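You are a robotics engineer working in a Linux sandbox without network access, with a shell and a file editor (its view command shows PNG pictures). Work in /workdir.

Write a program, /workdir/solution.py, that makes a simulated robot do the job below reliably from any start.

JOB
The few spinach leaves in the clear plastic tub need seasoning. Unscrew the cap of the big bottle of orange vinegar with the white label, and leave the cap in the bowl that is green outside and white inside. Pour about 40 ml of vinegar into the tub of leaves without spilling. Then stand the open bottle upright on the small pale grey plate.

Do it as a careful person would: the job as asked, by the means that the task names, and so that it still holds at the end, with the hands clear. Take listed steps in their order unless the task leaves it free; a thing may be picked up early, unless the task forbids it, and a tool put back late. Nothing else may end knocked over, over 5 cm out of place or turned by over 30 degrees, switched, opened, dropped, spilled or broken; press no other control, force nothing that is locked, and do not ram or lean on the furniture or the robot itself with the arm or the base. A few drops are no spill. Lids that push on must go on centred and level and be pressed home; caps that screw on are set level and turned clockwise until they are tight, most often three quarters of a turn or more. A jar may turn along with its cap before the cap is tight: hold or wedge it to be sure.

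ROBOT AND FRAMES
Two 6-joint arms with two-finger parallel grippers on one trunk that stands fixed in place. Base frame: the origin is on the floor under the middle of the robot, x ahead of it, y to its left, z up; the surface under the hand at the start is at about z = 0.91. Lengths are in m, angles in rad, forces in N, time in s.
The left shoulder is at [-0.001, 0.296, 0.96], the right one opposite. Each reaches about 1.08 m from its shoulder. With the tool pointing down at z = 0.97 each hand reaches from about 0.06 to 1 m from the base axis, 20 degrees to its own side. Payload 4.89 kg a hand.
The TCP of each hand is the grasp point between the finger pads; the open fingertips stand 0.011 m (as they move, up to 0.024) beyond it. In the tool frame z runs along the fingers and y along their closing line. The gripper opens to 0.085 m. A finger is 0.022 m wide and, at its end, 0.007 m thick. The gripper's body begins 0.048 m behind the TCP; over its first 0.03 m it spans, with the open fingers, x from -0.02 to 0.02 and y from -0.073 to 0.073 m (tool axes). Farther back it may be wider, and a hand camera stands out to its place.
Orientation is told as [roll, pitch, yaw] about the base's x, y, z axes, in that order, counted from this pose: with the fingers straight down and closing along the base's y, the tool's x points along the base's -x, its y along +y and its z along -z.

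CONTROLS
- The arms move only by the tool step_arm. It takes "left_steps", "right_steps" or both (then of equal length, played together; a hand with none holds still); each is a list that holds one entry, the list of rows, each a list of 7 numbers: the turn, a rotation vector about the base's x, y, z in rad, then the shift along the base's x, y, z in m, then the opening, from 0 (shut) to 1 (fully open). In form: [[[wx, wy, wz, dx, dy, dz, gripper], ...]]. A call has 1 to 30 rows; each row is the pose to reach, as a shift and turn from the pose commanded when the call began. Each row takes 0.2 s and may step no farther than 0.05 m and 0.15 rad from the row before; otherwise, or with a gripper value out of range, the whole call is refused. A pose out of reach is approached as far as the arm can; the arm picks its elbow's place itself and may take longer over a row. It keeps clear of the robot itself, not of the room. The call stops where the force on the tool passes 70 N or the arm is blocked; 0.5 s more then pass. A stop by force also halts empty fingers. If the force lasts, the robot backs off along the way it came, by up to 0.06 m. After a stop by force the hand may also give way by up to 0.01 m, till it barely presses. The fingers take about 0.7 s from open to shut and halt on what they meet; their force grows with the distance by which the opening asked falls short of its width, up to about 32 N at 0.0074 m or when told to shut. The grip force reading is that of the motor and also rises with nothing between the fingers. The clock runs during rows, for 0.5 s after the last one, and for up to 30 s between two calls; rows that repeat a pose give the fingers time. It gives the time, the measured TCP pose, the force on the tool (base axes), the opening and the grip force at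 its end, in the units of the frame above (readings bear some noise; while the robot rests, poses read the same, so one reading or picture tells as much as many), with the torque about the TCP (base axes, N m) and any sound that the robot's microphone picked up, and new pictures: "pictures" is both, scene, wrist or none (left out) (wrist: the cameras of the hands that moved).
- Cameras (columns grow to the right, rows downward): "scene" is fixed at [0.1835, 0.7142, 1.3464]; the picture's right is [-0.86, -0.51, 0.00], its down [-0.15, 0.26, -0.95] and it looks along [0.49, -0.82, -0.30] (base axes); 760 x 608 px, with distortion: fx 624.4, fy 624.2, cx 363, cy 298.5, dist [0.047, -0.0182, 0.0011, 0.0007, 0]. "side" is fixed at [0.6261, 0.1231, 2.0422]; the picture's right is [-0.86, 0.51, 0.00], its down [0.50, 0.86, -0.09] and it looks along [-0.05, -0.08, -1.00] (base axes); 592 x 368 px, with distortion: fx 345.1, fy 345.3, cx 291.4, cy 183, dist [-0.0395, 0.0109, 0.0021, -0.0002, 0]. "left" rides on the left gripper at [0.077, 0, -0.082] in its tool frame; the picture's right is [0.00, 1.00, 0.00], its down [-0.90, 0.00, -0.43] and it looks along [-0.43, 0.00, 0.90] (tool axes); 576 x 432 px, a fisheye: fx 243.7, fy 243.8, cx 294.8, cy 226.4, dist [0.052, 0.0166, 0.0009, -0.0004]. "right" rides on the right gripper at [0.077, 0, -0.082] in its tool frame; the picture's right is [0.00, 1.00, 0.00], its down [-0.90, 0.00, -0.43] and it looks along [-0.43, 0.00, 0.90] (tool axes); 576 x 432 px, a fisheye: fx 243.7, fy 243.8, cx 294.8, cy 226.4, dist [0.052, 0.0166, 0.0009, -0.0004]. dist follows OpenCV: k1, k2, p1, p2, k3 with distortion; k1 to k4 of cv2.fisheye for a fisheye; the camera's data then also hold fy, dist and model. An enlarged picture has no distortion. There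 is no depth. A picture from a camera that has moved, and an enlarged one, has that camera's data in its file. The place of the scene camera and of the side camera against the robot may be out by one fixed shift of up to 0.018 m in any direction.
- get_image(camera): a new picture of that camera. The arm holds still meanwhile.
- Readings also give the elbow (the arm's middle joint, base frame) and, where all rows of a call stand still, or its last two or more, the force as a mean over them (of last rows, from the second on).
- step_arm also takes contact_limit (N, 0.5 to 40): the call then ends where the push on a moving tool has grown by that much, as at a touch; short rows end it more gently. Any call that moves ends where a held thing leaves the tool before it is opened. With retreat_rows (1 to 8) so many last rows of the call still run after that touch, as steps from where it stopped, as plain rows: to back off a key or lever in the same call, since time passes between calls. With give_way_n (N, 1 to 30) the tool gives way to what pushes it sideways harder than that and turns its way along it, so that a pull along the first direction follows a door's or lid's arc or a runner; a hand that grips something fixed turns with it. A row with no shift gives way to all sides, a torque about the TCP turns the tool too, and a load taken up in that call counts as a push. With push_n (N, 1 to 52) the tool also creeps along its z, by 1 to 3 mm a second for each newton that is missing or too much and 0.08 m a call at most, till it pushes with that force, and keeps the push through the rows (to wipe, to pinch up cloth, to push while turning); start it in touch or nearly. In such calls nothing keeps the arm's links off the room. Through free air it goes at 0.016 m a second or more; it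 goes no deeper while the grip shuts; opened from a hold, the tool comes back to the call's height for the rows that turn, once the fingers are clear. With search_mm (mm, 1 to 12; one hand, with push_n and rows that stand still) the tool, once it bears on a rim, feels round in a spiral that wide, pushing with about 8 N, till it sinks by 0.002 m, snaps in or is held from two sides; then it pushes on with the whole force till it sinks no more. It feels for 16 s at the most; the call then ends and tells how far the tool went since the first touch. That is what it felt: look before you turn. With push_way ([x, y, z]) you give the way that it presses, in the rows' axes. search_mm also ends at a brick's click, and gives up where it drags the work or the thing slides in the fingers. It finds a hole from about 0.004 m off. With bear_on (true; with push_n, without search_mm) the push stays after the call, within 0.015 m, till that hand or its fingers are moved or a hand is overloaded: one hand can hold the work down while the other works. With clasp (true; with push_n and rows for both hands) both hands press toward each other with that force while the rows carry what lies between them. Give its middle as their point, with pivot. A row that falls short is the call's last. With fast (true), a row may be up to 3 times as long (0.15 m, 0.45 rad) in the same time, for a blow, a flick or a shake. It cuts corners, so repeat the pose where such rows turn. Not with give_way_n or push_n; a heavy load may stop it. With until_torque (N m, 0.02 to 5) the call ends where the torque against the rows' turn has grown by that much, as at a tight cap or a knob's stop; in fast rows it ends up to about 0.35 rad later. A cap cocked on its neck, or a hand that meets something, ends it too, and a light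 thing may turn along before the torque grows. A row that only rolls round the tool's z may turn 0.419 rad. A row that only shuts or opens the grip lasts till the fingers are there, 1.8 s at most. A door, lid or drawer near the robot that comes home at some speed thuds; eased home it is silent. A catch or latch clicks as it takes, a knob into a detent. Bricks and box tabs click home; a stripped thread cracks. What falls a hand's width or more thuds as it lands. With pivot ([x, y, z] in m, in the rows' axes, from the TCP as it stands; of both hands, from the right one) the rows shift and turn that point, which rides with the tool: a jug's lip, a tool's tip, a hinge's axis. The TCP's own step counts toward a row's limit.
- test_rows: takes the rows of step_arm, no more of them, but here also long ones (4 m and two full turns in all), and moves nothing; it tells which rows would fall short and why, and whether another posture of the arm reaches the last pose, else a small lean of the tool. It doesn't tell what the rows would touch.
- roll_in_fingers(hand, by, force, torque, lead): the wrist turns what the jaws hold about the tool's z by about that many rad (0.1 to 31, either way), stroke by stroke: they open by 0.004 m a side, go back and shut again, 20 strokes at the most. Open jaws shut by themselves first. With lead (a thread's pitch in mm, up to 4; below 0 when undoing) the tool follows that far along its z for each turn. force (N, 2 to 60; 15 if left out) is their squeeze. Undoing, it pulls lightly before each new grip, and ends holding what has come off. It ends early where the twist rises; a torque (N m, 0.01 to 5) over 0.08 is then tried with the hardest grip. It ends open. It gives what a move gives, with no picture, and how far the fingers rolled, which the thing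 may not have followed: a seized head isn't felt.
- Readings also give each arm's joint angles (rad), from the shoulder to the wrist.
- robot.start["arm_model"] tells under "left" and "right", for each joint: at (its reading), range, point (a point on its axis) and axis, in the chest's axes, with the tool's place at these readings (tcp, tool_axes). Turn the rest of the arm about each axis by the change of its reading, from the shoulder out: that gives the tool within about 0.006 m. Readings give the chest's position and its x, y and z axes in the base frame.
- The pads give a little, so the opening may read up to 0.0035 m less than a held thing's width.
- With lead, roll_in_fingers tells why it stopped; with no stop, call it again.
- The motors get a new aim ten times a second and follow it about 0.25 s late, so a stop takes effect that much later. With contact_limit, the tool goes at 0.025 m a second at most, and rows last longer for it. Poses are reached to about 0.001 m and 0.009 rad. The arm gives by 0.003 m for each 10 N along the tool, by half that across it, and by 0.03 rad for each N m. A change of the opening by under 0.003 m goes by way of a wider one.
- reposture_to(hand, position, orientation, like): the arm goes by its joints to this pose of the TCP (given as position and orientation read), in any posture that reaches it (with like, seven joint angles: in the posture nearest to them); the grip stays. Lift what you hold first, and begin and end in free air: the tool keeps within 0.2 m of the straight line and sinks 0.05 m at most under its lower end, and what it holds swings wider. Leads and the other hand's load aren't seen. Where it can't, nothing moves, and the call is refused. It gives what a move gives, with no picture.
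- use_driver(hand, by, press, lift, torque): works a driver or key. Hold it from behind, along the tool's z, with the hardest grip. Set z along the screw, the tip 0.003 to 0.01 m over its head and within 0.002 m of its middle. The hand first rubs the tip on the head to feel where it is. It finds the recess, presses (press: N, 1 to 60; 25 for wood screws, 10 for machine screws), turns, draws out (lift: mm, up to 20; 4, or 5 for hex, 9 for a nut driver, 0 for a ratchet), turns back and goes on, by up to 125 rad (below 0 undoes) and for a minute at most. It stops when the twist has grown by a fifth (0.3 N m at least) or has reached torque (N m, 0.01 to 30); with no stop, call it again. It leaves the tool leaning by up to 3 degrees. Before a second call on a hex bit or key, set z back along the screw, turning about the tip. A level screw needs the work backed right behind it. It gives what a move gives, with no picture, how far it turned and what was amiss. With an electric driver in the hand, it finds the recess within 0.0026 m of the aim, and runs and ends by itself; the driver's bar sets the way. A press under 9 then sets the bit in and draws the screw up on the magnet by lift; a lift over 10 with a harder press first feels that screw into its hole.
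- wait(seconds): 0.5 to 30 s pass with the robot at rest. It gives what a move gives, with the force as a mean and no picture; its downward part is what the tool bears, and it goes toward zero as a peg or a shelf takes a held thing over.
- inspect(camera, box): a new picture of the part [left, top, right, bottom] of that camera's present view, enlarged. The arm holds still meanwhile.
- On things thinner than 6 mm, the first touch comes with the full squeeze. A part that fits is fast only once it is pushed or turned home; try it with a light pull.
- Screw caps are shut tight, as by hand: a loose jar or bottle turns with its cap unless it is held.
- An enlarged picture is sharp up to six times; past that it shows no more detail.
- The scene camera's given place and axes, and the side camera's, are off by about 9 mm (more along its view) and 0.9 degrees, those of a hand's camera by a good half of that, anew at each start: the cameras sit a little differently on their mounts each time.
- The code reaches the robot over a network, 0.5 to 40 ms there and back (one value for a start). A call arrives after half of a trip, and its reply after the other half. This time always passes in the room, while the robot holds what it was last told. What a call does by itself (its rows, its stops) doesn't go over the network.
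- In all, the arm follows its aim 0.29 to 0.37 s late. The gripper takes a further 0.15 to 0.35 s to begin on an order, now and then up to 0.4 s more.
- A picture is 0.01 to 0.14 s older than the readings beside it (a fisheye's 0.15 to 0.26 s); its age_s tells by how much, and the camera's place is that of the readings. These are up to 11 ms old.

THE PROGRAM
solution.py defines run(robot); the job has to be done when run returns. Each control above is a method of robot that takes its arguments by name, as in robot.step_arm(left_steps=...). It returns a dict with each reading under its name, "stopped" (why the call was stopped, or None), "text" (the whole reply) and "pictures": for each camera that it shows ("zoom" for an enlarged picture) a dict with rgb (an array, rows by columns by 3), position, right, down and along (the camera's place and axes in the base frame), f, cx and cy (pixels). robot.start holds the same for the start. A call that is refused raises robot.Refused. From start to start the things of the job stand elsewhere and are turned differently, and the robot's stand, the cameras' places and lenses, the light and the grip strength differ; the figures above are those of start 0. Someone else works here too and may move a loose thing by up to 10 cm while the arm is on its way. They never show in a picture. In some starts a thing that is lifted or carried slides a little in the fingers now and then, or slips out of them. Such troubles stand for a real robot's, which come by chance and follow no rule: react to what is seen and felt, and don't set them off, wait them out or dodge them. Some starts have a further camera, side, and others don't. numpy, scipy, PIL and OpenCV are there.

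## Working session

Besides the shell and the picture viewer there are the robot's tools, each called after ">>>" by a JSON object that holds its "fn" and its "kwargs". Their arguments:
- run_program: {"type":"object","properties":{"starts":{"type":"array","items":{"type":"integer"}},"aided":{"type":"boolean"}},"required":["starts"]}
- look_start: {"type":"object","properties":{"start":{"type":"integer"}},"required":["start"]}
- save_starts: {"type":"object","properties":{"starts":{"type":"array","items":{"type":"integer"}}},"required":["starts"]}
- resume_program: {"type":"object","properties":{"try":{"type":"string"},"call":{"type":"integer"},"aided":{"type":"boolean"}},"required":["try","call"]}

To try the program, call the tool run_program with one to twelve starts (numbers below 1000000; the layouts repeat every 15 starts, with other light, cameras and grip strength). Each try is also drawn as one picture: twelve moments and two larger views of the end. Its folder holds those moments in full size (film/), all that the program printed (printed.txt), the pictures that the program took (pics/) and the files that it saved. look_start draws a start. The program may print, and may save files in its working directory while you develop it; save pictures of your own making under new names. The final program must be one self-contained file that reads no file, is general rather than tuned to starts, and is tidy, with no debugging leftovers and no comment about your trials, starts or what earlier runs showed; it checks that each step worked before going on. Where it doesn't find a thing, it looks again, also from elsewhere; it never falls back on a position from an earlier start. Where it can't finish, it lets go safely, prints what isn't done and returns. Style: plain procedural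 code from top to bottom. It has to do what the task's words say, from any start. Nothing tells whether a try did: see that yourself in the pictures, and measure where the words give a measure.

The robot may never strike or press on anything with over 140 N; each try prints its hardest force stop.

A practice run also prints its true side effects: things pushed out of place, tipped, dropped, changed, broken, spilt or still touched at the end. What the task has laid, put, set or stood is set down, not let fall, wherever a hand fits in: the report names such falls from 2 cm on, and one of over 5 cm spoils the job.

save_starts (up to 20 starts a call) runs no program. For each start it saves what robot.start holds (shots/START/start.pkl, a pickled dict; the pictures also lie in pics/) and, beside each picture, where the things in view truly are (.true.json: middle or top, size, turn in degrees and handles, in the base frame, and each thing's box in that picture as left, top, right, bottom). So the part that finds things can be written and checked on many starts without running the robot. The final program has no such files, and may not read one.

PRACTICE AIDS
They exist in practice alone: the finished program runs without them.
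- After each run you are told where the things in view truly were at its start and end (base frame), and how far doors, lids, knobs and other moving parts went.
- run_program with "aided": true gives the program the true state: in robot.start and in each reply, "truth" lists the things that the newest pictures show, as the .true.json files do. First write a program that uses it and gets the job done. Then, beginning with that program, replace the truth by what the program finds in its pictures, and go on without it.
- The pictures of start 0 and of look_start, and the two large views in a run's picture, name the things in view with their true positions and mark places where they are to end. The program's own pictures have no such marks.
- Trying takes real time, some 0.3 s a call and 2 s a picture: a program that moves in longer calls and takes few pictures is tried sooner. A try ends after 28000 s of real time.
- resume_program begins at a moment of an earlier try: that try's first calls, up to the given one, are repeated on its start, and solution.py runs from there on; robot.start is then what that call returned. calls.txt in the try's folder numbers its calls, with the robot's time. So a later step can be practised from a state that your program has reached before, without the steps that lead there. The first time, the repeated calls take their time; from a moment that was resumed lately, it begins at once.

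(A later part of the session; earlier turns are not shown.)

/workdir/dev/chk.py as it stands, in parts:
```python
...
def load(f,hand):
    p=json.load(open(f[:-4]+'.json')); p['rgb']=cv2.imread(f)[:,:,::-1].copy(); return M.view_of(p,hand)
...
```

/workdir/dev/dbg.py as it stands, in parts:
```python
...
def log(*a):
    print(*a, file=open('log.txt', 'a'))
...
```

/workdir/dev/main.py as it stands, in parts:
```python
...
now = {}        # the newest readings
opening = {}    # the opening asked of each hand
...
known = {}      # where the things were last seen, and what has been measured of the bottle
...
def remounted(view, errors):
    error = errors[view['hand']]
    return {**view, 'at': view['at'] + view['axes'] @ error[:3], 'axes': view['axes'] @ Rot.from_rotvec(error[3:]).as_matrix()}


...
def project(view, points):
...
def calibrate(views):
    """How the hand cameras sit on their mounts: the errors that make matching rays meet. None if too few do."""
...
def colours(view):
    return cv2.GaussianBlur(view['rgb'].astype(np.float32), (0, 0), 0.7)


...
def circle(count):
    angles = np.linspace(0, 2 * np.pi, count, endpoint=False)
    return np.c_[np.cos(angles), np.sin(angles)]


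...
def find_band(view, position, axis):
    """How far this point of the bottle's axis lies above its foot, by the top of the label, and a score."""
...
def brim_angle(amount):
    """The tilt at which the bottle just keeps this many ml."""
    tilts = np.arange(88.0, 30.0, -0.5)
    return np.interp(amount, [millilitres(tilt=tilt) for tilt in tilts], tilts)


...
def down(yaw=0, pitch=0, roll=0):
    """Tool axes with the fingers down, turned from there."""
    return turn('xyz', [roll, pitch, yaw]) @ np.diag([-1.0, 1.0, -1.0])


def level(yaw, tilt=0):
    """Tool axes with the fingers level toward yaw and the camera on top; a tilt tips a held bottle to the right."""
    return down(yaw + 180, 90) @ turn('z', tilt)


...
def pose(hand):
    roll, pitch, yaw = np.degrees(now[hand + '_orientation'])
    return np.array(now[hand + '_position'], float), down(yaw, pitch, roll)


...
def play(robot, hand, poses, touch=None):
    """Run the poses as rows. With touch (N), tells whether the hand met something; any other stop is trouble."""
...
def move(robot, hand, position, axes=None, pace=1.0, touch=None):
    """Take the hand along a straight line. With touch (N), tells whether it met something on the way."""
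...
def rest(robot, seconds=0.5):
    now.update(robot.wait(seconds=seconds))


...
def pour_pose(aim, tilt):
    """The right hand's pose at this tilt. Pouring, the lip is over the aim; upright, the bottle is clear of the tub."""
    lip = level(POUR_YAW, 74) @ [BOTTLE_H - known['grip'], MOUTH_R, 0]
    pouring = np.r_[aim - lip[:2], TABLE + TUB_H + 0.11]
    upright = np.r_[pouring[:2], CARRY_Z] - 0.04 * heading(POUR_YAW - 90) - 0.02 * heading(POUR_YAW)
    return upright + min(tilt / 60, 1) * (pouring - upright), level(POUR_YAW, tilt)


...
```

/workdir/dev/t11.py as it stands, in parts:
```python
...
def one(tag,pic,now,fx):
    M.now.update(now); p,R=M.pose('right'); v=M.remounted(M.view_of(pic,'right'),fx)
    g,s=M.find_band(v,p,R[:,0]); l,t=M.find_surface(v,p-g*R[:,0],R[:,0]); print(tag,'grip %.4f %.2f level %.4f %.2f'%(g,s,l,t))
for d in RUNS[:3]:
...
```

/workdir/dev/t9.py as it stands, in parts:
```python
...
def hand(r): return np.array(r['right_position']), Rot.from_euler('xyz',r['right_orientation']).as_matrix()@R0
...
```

```bash
cd /workdir
ls dev; cat dev/build.sh; cat dev/chk.py; ls runs/019_start59/pics | tail -30
```

```text
after.py
build.sh
caps.png
cat.py
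chk.py
data.py
dbg.py
det.py
e1.py
e2.py
e3.py
e4.py
ends.png
faults.py
faults2.py
fit.py
fix.pkl
kin.py
lib.py
m_left.png
m_scene.png
m_side.png
main.py
main_v1.py
mont.py
resume.py
sheet.py
show.py
summ.py
t1.py
t10.py
t11.py
t12.py
t2.py
t3.py
t4.py
t5.py
t6.py
t7.py
t8.py
t9.py
v.png
vis.py
vol.py
cd /workdir
if [ "$1" = final ]; then cp dev/main.py solution.py; else (cat dev/main.py; echo "DRY, WEIGH = ${2:-0}, ${3:-0}"; cat dev/dbg.py) > solution.py; fi
python -m py_compile solution.py && rm -rf __pycache__ && wc -l solution.py
# chk.py runs/X... : level of the bottle before and after, from the saved pictures
import sys, glob, json, os, cv2, numpy as np
from multiprocessing import Pool
sys.path.insert(0,'dev'); import main as M
def load(f,hand):
    p=json.load(open(f[:-4]+'.json')); p['rgb']=cv2.imread(f)[:,:,::-1].copy(); return M.view_of(p,hand)
def two_edges(view, foot):
    toward=(view['at']-foot)*[1,1,0]; toward/=np.linalg.norm(toward); a=np.linspace(-1,1,60)[:,None]
    levels=np.arange(0.172,0.19,0.0001)
    arcs=np.interp(levels,M.INSIDE_H,M.INSIDE_R)[:,None,None]*(np.cos(a)*toward+np.sin(a)*np.cross(M.UP,toward))
    mid=foot+levels[:,None,None]*M.UP
    out=[]
    for w in (1,-1):
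        t,_=M.edge_support(view,[(mid+w*arcs,M.UP,(-0.8,0.5,0.3))]); s=np.convolve(t/60,np.hanning(11)/5,'same'); out.append((M.millilitres(levels[s.argmax()]),s.max()))
    return out
def one(run):
    cv2.setNumThreads(1)
    fs=sorted(glob.glob(run+'/pics/*.png')); hand=lambda f:f.split('_')[-1][:-4]
    wr=[f for f in fs if hand(f) in('left','right')]
    m=M.calibrate([load(f,hand(f)) for f in wr[:10]])
    V=lambda f:M.remounted(load(f,'left' if hand(f)=='left' else 'right'),m)
    z=[f for f in fs if hand(f)=='zoom'][0]; i=fs.index(z); v=V(z)
    xy0=v['at'][:2]+0.192*v['axes'][:2,2]/np.linalg.norm(v['axes'][:2,2])
    xy,_=M.find_bottle([V(fs[i-2]),V(fs[i-1])],M.around(xy0,0.1)); mid=np.r_[xy,M.TABLE+M.GRIP_H]
    ab,_=M.find_band(v,mid,M.UP); h,_=M.find_surface(v,mid-ab*M.UP); full=M.millilitres(h)
    r=[f for f in wr if hand(f)=='right'][-1]; v=V(r)
    xy0=v['at'][:2]+0.192*v['axes'][:2,2]/np.linalg.norm(v['axes'][:2,2])
    xy,_=M.find_bottle([v,V(wr[-1])],M.around(xy0,0.1),M.TABLE+M.PLATE_FLOOR); mid=np.r_[xy,M.TABLE+M.GRIP_H+0.007]
    ab,_=M.find_band(v,mid,M.UP); e=two_edges(v,mid-ab*M.UP)
    return '%s full %.0f  left: near %.0f (%.2f) far %.0f (%.2f)  %s'%(run[5:],full,*e[0],*e[1],open(run+'/printed.txt').read().replace('\n',' ')), r
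if __name__=='__main__':
    res=Pool(4).map(one,sys.argv[1:]); ims=[]
    for t,r in res:
        print(t); im=cv2.resize(cv2.imread(r)[60:200,225:365],(420,420),interpolation=cv2.INTER_CUBIC); cv2.putText(im,t[:11],(3,14),0,0.5,(0,255,255),1); ims.append(im)
    ims+=[ims[0]*0]*(-len(ims)%4); cv2.imwrite('dev/v.png',np.vstack([np.hstack(ims[k:k+4]) for k in range(0,len(ims),4)]))
079_left.json
079_left.png
091_left.json
091_left.png
093_left.json
093_left.png
097_left.json
097_left.png
106_zoom.json
106_zoom.png
109_zoom.json
109_zoom.png
116_left.json
116_left.png
121_zoom.json
121_zoom.png
123_left.json
123_left.png
127_left.json
127_left.png
139_left.json
139_left.png
142_left.json
142_left.png
155_left.json
155_left.png
157_right.json
157_right.png
159_left.json
159_left.png
```

```bash
cd /workdir && cat dev/dbg.py; ls runs | tr '\n' ' ' | cut -c1-1500; echo; tail -42 runs/011_start33/log.txt | cut -c1-230
```

```text
# ======================= DEV WRAPPER =======================
import pickle, sys, time
NAMES = {'bottle': 'cider vinegar bottle', 'bowl': 'cereal bowl', 'plate': 'side plate', 'tub': 'clear salad tub', 'cap': 'lid'}
TR, CNT = {}, [0]
def log(*a):
    print(*a, file=open('log.txt', 'a'))
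def where():
    f, out = sys._getframe(2), []
    while f and f.f_code.co_name != 'run':
        out.append(f.f_code.co_name); f = f.f_back
    return '<'.join(n for n in out if n not in ('call', '<listcomp>', 'snap', 'look', 'play', 'rest'))
class Proxy:
    def __init__(s, r): s.r, s.start, s.Refused = r, r.start, r.Refused
    def __getattr__(s, name):
        def call(**kw):
            if name == 'step_arm' and DRY and 'right_steps' in kw and len(kw['right_steps'][0]) == POUR_ROWS + 7 and where().startswith('tip'):
                kw['right_steps'] = [[[0.0] * 7] * 3]; known['dry'] = True
            r = getattr(s.r, name)(**kw); CNT[0] += 1
            if name in ('get_image', 'inspect'):
                pickle.dump({'pictures': r['pictures'], 'truth': r.get('truth'), 'now': {k: v for k, v in now.items() if k not in ('pictures', 'truth')},
                             'mounts': dict(mounts), 'known': dict(known), 'where': where()}, open(f'{CNT[0]:03d}.pkl', 'wb'))
                log(CNT[0], name, kw['camera'], where())
                for t in r.get('truth') or []:
                    for k, n in NAMES.items():
                        if t['name'] != n: continue
                        h = {'bottle': 'right', 'cap': 'left'}.get(k)
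                        if h and holds(h):
                            p, R = pose(h); e = R.T @ (t['centre'] - p); log('     in hand', k, e.round(4), t['tilt'])
                            if 'in' + k in TR and np.linalg.norm(e - TR['in' + k]) > 0.0025: print('SLID', k, CNT[0], where(), (1e3 * (e - TR['in' + k])).round(1), t['tilt'])
                            TR['in' + k] = e
                        elif 'in' + k in TR: TR['in' + k] = np.array({'bottle': [0.003, 0, 0], 'cap': [0, 0, 0.013]}[k])
                        elif k in TR and k != 'cap' and 'in' + k not in TR and np.linalg.norm(np.subtract(t['centre'], TR[k]['centre'])) > 0.004:
                            print('MOVED', k, CNT[0], where(), TR[k]['centre'], t['centre'], t['yaw'], t['tilt'])
                        TR[k] = t
            elif name == 'test_rows':
                log(CNT[0], name, where(), r['text'][:200])
            else:
                hs = [h for h in ('left', 'right') if h + '_steps' in kw or kw.get('hand') == h]
                if name == 'wait' and 'upward' in where(): log(CNT[0], 'force', r.get('left_mean force'), r.get('right_mean force'))
                for h in hs:
                    log(CNT[0], name, h, where(), 't', r['clock'], r[h + '_position'], np.degrees(r[h + '_orientation']).round(1), 'F', r[h + '_ft_force'], 'w', r[h + '_width'], 'q', np.round(r[h + '_joint angles'], 1), (r['stopped'] or '')[:150])
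                snd = [l for l in r['text'].split('\n') if 'sound' in l or 'heard' in l]
                if snd: print('SOUND', CNT[0], where(), snd)
            return r
        return call
def wrap(name, f):
    def g(views, area, *a):
        t0 = time.process_time(); place, score = f(views, area, *a); t = TR.get(name)
        err = None if t is None else (1e3 * (place[:2] - t['centre'][:2])).round(1)
        log('   FIND', name, len(views), np.round(place, 4), 'score %.2f' % score, 'err', err, t and t['yaw'], 'cpu %.1f' % (time.process_time() - t0))
        if score < 1.2 * FINDERS[name][1]: print('LOW', name, CNT[0], '%.2f' % score, err)
        return place, score
    return g
for _n, (_f, _s) in list(FINDERS.items()): FINDERS[_n] = (wrap(_n, _f), _s)
def logged(f):
    def g(*a):
        r = f(*a); log('   ', f.__name__, np.round(r, 4)); return r
    return g
find_band, find_surface = logged(find_band), logged(find_surface)
def told(f):
    def g(*a):
        print('CALL', f.__name__, CNT[0]); return f(*a)
    return g
put_back, fetch_cap = told(put_back), told(fetch_cap)
_gauge, _weigh, _run = gauge, weigh, run
def gauge(robot):
    ml = _gauge(robot); log('   GAUGE', ml); print('gauge', ml and round(ml, 1), end='; '); return ml
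def weigh(robot):
    w = 1000 - 40 * known.get('dry', 0) if DRY else _weigh(robot); log('   WEIGHT', w); print('weight', round(w, 1), end='; '); return w
def run(robot):
    robot = Proxy(robot)
    _run(robot)
    if WEIGH and known.get('ml'):
        move(robot, 'right', pose('right')[0] - 0.03 * UP)
        refind(robot, 'bottle', ('right', 'left')); gauge(robot)
002_start0 003_start0 004_start0 005_start1 005_start14 005_start6 006_start10 006_start11 006_start12 006_start13 006_start15 006_start2 006_start3 006_start4 006_start5 006_start7 006_start8 006_start9 007_start6 008_start6 009_start6 010_start20 010_start21 010_start22 010_start23 010_start24 010_start25 010_start26 010_start27 010_start28 010_start29 010_start30 010_start31 011_start32 011_start33 011_start34 011_start35 011_start36 011_start37 011_start38 011_start39 011_start40 011_start41 011_start42 011_start43 012_start40 013_start32 013_start33 013_start34 013_start35 013_start36 013_start37 013_start38 013_start39 013_start41 013_start42 014_start41 014_start42 014_start43 015_start44 015_start45 015_start46 015_start47 015_start48 015_start49 015_start50 015_start51 015_start52 015_start53 015_start54 015_start55 016_start49 017_start48 018_start32 018_start33 018_start34 018_start35 019_start56 019_start57 019_start58 019_start59 019_start60 019_start61 019_start62 019_start63 019_start64 019_start65 019_start66 019_start67 020_start56 021_start62 022_start63 023_start57 024_start58 025_start59 026_start60 027_start61 028_start64 029_start65 030_start66 031_start67 

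     in hand bottle [ 0.003   0.0004 -0.0016] 63
   FIND tub 1 [  0.861   0.259 -10.5  ] score 0.47 err [4. 5.] -10.0 cpu 1.4
106 step_arm right tip<pour t 235.1 [0.6986, 0.3112, 1.1063] [-89.7  30.6 155.1] F [0.5, 0.1, -11.2] w 0.0756 q [ 0.6  0.9  0.   0.7  0.  -1.   1. ] 
108 step_arm right move<tip<pour t 239.8 [0.6556, 0.3094, 1.1898] [ 90.9  90.  -24.1] F [-0.7, -1.3, -10.4] w 0.0756 q [ 0.6  0.8  0.   0.7 -0.1 -1.1  0. ] 
109 force [-0.06, -0.02, 0.01] [0.0, -0.01, -11.03]
110 force [-0.01, -0.01, 0.0] [-0.06, 0.04, -11.04]
   WEIGHT 1114.6464646464647
111 step_arm left move<watch_tub<carry<stand_bottle t 301.7 [0.7989, 0.4303, 1.2383] [  0.  -30.3 -69.9] F [0.6, -0.1, -0.4] w 0.085 q [-0.4  0.6  0.   0.7  1.2  1.  -1.6] 
112 step_arm right move<carry<stand_bottle t 306.6 [0.5207, -0.211, 1.1913] [124.9  89.5 -62.9] F [-1.1, 0.6, -10.6] w 0.0756 q [ 0.4 -0.2  0.   2.   0.2 -2.1 -0. ] 
114 inspect right close_up<check_grip<carry<stand_bottle
     in hand bottle [ 0.0028 -0.0003 -0.002 ] 0
    find_band [0.1196 0.268 ]
115 step_arm left move<stand_bottle t 310.7 [0.4766, 0.0363, 1.2757] [  0.3 -34.3 -80.2] F [1.5, -0.5, -0.2] w 0.085 q [ 0.3 -0.1  0.   1.5  1.7  1.  -1. ] 
117 get_image left refind<stand_bottle
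     in hand bottle [ 0.0027 -0.0002 -0.0015] 0
   FIND plate 1 [ 0.52  -0.214] score 0.92 err [ 0. -2.] -82.0 cpu 0.0
118 step_arm right move<stand_bottle t 313.9 [0.5199, -0.2138, 1.0788] [  83.5   89.6 -104.2] F [1.2, -0.8, -11.3] w 0.0756 q [ 0.4 -0.1  0.   2.2  0.5 -2.1 -0. ] 
120 get_image left refind<stand_bottle
     in hand bottle [ 0.0031  0.0005 -0.0019] 0
   FIND plate 1 [ 0.519 -0.213] score 0.78 err [-1. -1.] -82.0 cpu 0.0
121 force [0.17, 0.07, -0.15] [-0.15, 0.02, -11.07]
122 step_arm right move<lower<stand_bottle t 319.2 [0.5202, -0.2143, 1.0363] [100.2  89.8 -87.5] F [0.2, 0.3, -9.3] w 0.0756 q [ 0.4 -0.   0.   2.3  0.7 -2.1 -0. ] stopped in row 14 (right hand): the force on the tool changed by a
123 force [-0.01, -0.12, -0.04] [-0.34, 0.11, -10.36]
124 step_arm right move<lower<stand_bottle t 321.1 [0.5205, -0.2138, 1.0363] [106.5  89.8 -81.2] F [0.9, -1.2, -8.6] w 0.0756 q [ 0.4 -0.   0.   2.3  0.7 -2.1 -0. ] 
125 force [0.3, 0.07, 0.23] [-0.06, -1.29, -7.35]
126 step_arm right move<lower<stand_bottle t 323.0 [0.5204, -0.214, 1.0362] [138.   89.9 -49.7] F [0.9, -0.8, -2.9] w 0.0756 q [ 0.4 -0.   0.   2.3  0.7 -2.1 -0. ] 
127 force [-0.14, 0.18, -0.03] [-0.39, -0.99, -1.55]
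128 step_arm right grip<release_bottle<stand_bottle t 326.3 [0.5204, -0.214, 1.0363] [126.7  89.9 -61. ] F [0.0, 0.7, -0.5] w 0.0853 q [ 0.4 -0.   0.   2.3  0.7 -2.1 -0. ] 
129 step_arm right move<release_bottle<stand_bottle t 328.0 [0.4306, -0.2019, 1.0351] [124.9  89.9 -62.8] F [-0.5, -1.2, 0.0] w 0.0853 q [ 0.6 -0.1  0.   2.4  0.7 -2.3 -0. ] 
131 get_image right refind<stand_bottle
133 get_image left refind<stand_bottle
   FIND bottle 2 [ 0.5215 -0.2143] score 0.33 err [ 2.5 -0.3] -72.0 cpu 0.2
135 get_image left refind<stand_bottle
   FIND plate 1 [ 0.52  -0.212] score 0.70 err [0. 0.] -82.0 cpu 0.0
136 step_arm right move t 332.3 [0.4105, -0.1993, 1.0064] [148.3  89.8 -39.4] F [0.4, 0.0, 0.1] w 0.0853 q [ 0.7 -0.1  0.   2.4  0.8 -2.4 -0. ] 
138 get_image right refind
140 get_image left refind
   FIND bottle 2 [ 0.5214 -0.214 ] score 0.33 err [2.4 0. ] -72.0 cpu 0.2
142 inspect right close_up<gauge<gauge
    find_band [0.1132 0.2925]
    find_surface [0.1795 0.3977]
   GAUGE 732.1797023789684
```

```bash
cd /workdir && python - <<'E'
import re,glob,sys,numpy as np
sys.path.insert(0,'dev'); import main as M
for s in range(32,44):
    L=open(f'runs/011_start{s}/log.txt').read().split('\n')
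    g=[float(l.split()[1]) for l in L if 'GAUGE' in l and 'None' not in l]
    w=[float(l.split()[1]) for l in L if 'WEIGHT' in l]
    T=[]
    for l in L:
        if 'step_arm right' in l and 'tip<pour' in l and 'carry' not in l:
            o=[float(x) for x in re.findall(r'\] \[([^\]]*)\] F',l)[0].split()]
            A=M.down(o[2],o[1],o[0]); T.append(np.degrees(np.arccos(A[2,0])))
    ready=M.brim_angle(g[0])-4
    print(s,'full %.1f left %.1f resid %+.1f weigh %.0f'%(g[0],g[-1],g[-1]-(g[0]-40),w[0]-w[1]),'tilt err ready %+.2f back %+.2f'%(T[0]-ready,T[1]-ready+4),len(T))
E
```

```text
32 full 775.1 left 737.4 resid +2.3 weigh 37 tilt err ready +0.48 back +0.18 3
33 full 771.0 left 732.2 resid +1.1 weigh 43 tilt err ready -0.29 back +0.11 3
34 full 774.6 left 737.1 resid +2.4 weigh 37 tilt err ready -0.41 back +0.39 3
35 full 774.6 left 734.7 resid +0.0 weigh 41 tilt err ready -0.01 back +0.49 3
36 full 771.0 left 730.0 resid -1.0 weigh 41 tilt err ready -0.09 back +0.31 3
37 full 775.4 left 736.4 resid +1.0 weigh 34 tilt err ready +0.02 back +0.02 3
38 full 774.1 left 731.1 resid -3.0 weigh 35 tilt err ready -0.29 back +0.31 3
39 full 774.4 left 734.3 resid -0.1 weigh 36 tilt err ready -0.25 back +0.45 3
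40 full 773.9 left 738.1 resid +4.2 weigh 36 tilt err ready -0.53 back +0.67 3
41 full 774.4 left 735.0 resid +0.6 weigh 37 tilt err ready -0.25 back +0.45 3
42 full 773.6 left 733.2 resid -0.4 weigh 34 tilt err ready +0.22 back +0.32 3
43 full 774.1 left 741.2 resid +7.0 weigh 39 tilt err ready -0.19 back +0.01 3<stdin>:11: RuntimeWarning: invalid value encountered in arccos
```

```bash
cd /workdir && sed -n 88,112p runs/019_start59/calls.txt | tr '\n' ';'; cat dev/main.py > solution.py; cat >> solution.py <<'E'

def run(robot):
    now.update(robot.start); rest(robot); opening.update(left=1, right=0); known['grip'] = 0.12
    tilt_now = lambda: np.degrees(np.arccos(min(1, pose('right')[1][2, 0])))
    p0 = pose('right')[0]
    aim = np.zeros(2); aim = p0[:2] - pose_up(aim)
    go = lambda ts: play(robot, 'right', [pour_pose(aim, t) for t in ts])
    for k in range(6):
        move(robot, 'right', *pour_pose(aim, 20), pace=0.7)
        a = 54 + k * 0.3; b = a + 10.5
        move(robot, 'right', *pour_pose(aim, a), pace=0.7); e = [tilt_now() - a]
        rest(robot); e.append(tilt_now() - a)
        go(np.r_[np.linspace(a, b, 4)[1:], [b] * (k % 2) * 10]); e.append(tilt_now() - b)
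        rest(robot); e.append(tilt_now() - b)
        rest(robot, 1.5); e.append(tilt_now() - b)
        go([b]); e.append(tilt_now() - b)
        go([b]); e.append(tilt_now() - b)
        go([b + 1]); e.append(tilt_now() - b - 1)
        print(k, np.round(e, 2), now['right_orientation'])
    move(robot, 'right', *pour_pose(aim, 0), pace=0.7)
def pose_up(aim): return pour_pose(aim, 0)[0][:2]
E
```

```text
88 158.4 s wait;89 158.4 s inspect;90 161.2 s step_arm;91 162.3 s wait;92 162.3 s inspect;93 192.8 s wait;94 223.3 s wait;95 224.2 s step_arm;96 225.2 s wait;97 225.2 s get_image;98 226.6 s test_rows;99 227.5 s step_arm;100 228.3 s step_arm;101 229.3 s wait;102 229.3 s inspect;103 230.4 s wait;104 230.4 s get_image;105 235.0 s step_arm;106 236.0 s wait;107 236.0 s get_image;108 241.5 s step_arm;109 243.0 s wait;110 246.0 s step_arm;111 276.6 s wait;112 307.1 s wait;
```

>>> {"fn": "resume_program", "kwargs": {"try": "019_start59", "call": 104}}

```text
start 59: the program ran to its end; ended at 315 s after 56 calls; force stops 0; side effects: vinegar bottle is still touched; picture: runs/032_start59/film.png
truly, at the start (base frame, m): cider vinegar bottle middle [0.638, 0.019, 1.033], turned 0.0 degrees; cereal bowl middle [0.528, 0.297, 0.944], turned 0.0 degrees; clear salad tub middle [0.867, 0.24, 0.952], turned 5.0 degrees; side plate middle [0.635, -0.211, 0.92], turned 175.0 degrees; lid middle [0.638, 0.019, 1.152], turned 0.0 degrees; seasoning jar flip lid middle [0.743, 0.087, 1.04], turned to -0.0 degrees (shut 0.0, open 150.0)
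truly, at the end (base frame, m): cider vinegar bottle middle [0.664, 0.292, 1.193], turned 40.0 degrees; cereal bowl middle [0.528, 0.297, 0.944], turned 0.0 degrees; clear salad tub middle [0.867, 0.24, 0.952], turned 5.0 degrees; side plate middle [0.635, -0.211, 0.92], turned 175.0 degrees; seasoning jar flip lid middle [0.743, 0.087, 1.04], turned to -0.0 degrees (shut 0.0, open 150.0); lid middle [0.528, 0.296, 0.925], turned 111.0 degrees; spinach leaf middle [0.796, 0.272, 0.918], turned -69.0 degrees; seasoning jar middle [0.743, 0.088, 0.973], turned -20.0 degrees; spinach leaf middle [0.864, 0.21, 0.918], turned 0.0 degrees; salt canister spout middle [0.772, -0.014, 1.047], turned to -0.0 degrees (shut 0.0, open 60.0); salt canister middle [0.78, 0.005, 0.979], turned -24.0 degrees; spinach leaf middle [0.948, 0.261, 0.919], turned 70.0 degrees; tap spout middle [1.119, 0.675, 1.05], turned to 0.0 degrees (shut 0.0, open -65.0)
truly, parts that move: seasoning jar flip lid turns from 0 (shut) to 150 (open) degrees: -0 at the start, -0 to -0 on the way, -0 at the end; salt canister spout turns from 0 (shut) to 60 (open) degrees: -0 at the start, -0 to -0 on the way, -0 at the end; tap spout turns from 0 (shut) to -65 (open) degrees: 0 at the start, 0 to 0 on the way, 0 at the end
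0 [ 0.08  0.42 -0.28 -0.28 -0.28  0.18  0.06 -0.08] [-1.571, 0.429, 2.702]
1 [-0.8  -0.57  0.1   0.1   0.1   0.1   0.1  -0.32] [-1.567, 0.428, 2.707]
2 [-0.41 -0.18 -0.02 -0.02 -0.02  0.09  0.09 -0.22] [-1.566, 0.421, 2.707]
3 [-0.6  -0.6   0.19  0.19  0.19  0.19 -0.21 -0.12] [-1.564, 0.414, 2.703]
4 [ 0.02  0.02 -0.17 -0.17 -0.17 -0.17  0.41 -0.08] [-1.576, 0.408, 2.705]
5 [-0.51 -0.22 -0.06 -0.06 -0.06 -0.06 -0.06  0.08] [-1.571, 0.4, 2.705]
```

```bash
cd /workdir && sh dev/build.sh final && cat > dev/t13.py <<'E'
import sys, glob, json, numpy as np, cv2
from multiprocessing import Pool
sys.path.insert(0,'dev'); import main as M; from chk import load
res=dict(zip(range(56,68),[-3.4,2.7,3.5,7.6,3,4.5,-1.2,-5.1,-.3,.2,-2.4,-.1]))
def one(s):
    cv2.setNumThreads(1)
    fs=sorted(glob.glob(f'runs/019_start{s}/pics/*.png')); hand=lambda f:f.split('_')[-1][:-4]
    wr=[f for f in fs if hand(f) in('left','right')]
    m=M.calibrate([load(f,hand(f)) for f in wr[:10]])
    z=[f for f in fs if hand(f)=='zoom'][-1]
    raw=load(z,'right'); v=M.remounted(raw,m)
    r=[f for f in wr if hand(f)=='right'][-1]
    # tool axes from the nominal camera: zoom axes differ, so use known pose
    A=M.level(M.POUR_YAW); p=raw['at']-A@[0.077,0,-0.082]
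    g,sc=M.find_band(v,p,A[:,0])
    # wall positions by height
    logs=np.log(M.colours(v)+10); hs=np.linspace(0.06,0.152,40); out=[]
    return s,np.degrees(m['right'][3:]),g,sc,z,v['rgb'],[M.project(v,p+(h-g)*A[:,0]+y*A[:,1]) for h in (0.1,0.165) for y in (-0.04,0.04)]
R=Pool(4).map(one,res); ims=[]
for s,rot,g,sc,z,im,pts in R:
    tool=np.array([[0,-.9,-.43],[1,0,0],[0,-.43,.9]])@rot
    print(s,res[s],'mount rot in tool',tool.round(2),'grip %.4f %.2f'%(g,sc),im.shape)
    im=im[:,:,::-1].copy()
    for q in pts: cv2.circle(im,tuple(int(x) for x in q),5,(255,0,255),2)
    im=cv2.resize(im,(320,320),interpolation=cv2.INTER_AREA); cv2.putText(im,f'{s} {res[s]}',(3,20),0,0.6,(0,255,255),2); ims.append(im)
cv2.imwrite('dev/v.png',np.vstack([np.hstack(ims[k:k+4]) for k in range(0,12,4)]))
X=np.array([np.array([[0,-.9,-.43],[1,0,0],[0,-.43,.9]])@r[1] for r in R]); y=np.array(list(res.values()))
print([round(np.corrcoef(X[:,k],y)[0,1],2) for k in range(3)], np.corrcoef([r[2] for r in R],y)[0,1])
E
python dev/t13.py
```

```text
947 solution.py
56 -3.4 mount rot in tool [-0.39 -0.57 -0.08] grip 0.1206 0.23 (576, 576, 3)
57 2.7 mount rot in tool [ 0.45  0.27 -0.53] grip 0.1228 0.15 (576, 576, 3)
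58 3.5 mount rot in tool [-0.19 -0.01 -0.52] grip 0.1268 0.20 (576, 576, 3)
59 7.6 mount rot in tool [-0.38 -0.15 -0.17] grip 0.1230 0.24 (576, 576, 3)
60 3 mount rot in tool [ 0.37 -0.18 -0.42] grip 0.1198 0.14 (576, 576, 3)
61 4.5 mount rot in tool [ 0.29 -0.16 -0.78] grip 0.1246 0.20 (576, 576, 3)
62 -1.2 mount rot in tool [ 0.24 -0.1  -0.23] grip 0.1198 0.14 (576, 576, 3)
63 -5.1 mount rot in tool [ 0.3  -0.12  0.05] grip 0.1194 0.23 (576, 576, 3)
64 -0.3 mount rot in tool [0.43 0.03 0.01] grip 0.1184 0.20 (576, 576, 3)
65 0.2 mount rot in tool [ 0.1  -0.3   0.24] grip 0.1282 0.24 (576, 576, 3)
66 -2.4 mount rot in tool [-0.21 -0.71 -0.04] grip 0.1322 0.20 (576, 576, 3)
67 -0.1 mount rot in tool [ 0.11 -0.46 -0.36] grip 0.1208 0.23 (576, 576, 3)
[np.float64(-0.07), np.float64(0.42), np.float64(-0.57)] 0.1252448398425789
```

View /workdir/dev/v.png

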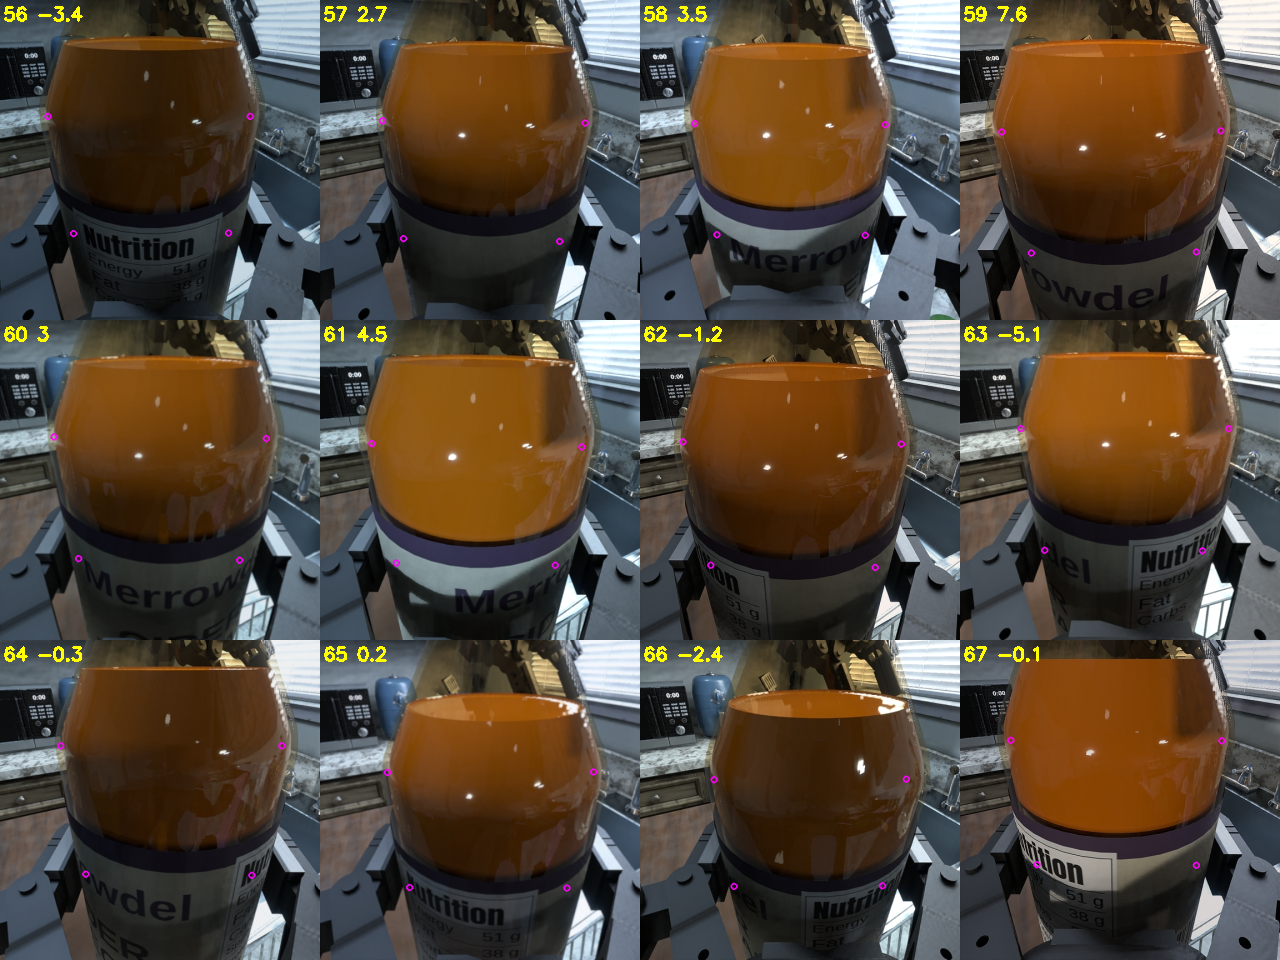

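```bash
cd /workdir && python - <<'E'
import glob,pickle,numpy as np
res=dict(zip(range(32,44),[2.3,1.1,2.4,0,-1,1,-3,-.1,4.2,.6,-.4,7.0])); X=[]
for s in res:
    d=pickle.load(open(sorted(glob.glob(f'runs/011_start{s}/*.pkl'))[-1],'rb'))
    X.append(np.array([[0,-.9,-.43],[1,0,0],[0,-.43,.9]])@np.degrees(d['mounts']['right'][3:]))
X=np.array(X); y=np.array(list(res.values()))
print(np.c_[y,X].round(2).T); print([round(np.corrcoef(X[:,k],y)[0,1],2) for k in range(3)])
E
md5sum solution.py
```

```text
[[ 2.3   1.1   2.4   0.   -1.    1.   -3.   -0.1   4.2   0.6  -0.4   7.  ]
 [ 0.25  0.05  0.01  0.46 -0.27 -0.14 -0.07 -0.52 -0.14  0.44  0.12 -0.01]
 [-0.28 -0.29  0.16  0.36 -0.01  0.03 -0.23 -0.13 -0.75 -0.14 -0.38 -0.21]
 [ 0.25  0.25  0.19 -0.23 -0.04 -0.5   0.03 -0.09  0.64  0.91 -0.18  0.27]]
[np.float64(0.05), np.float64(-0.27), np.float64(0.38)]
945f34e950d052e5cbfd5ff6576da53b  solution.py
```

```bash
cd /workdir
cmp solution.py runs/019_start56/solution.py && echo same
```

```text
same
```

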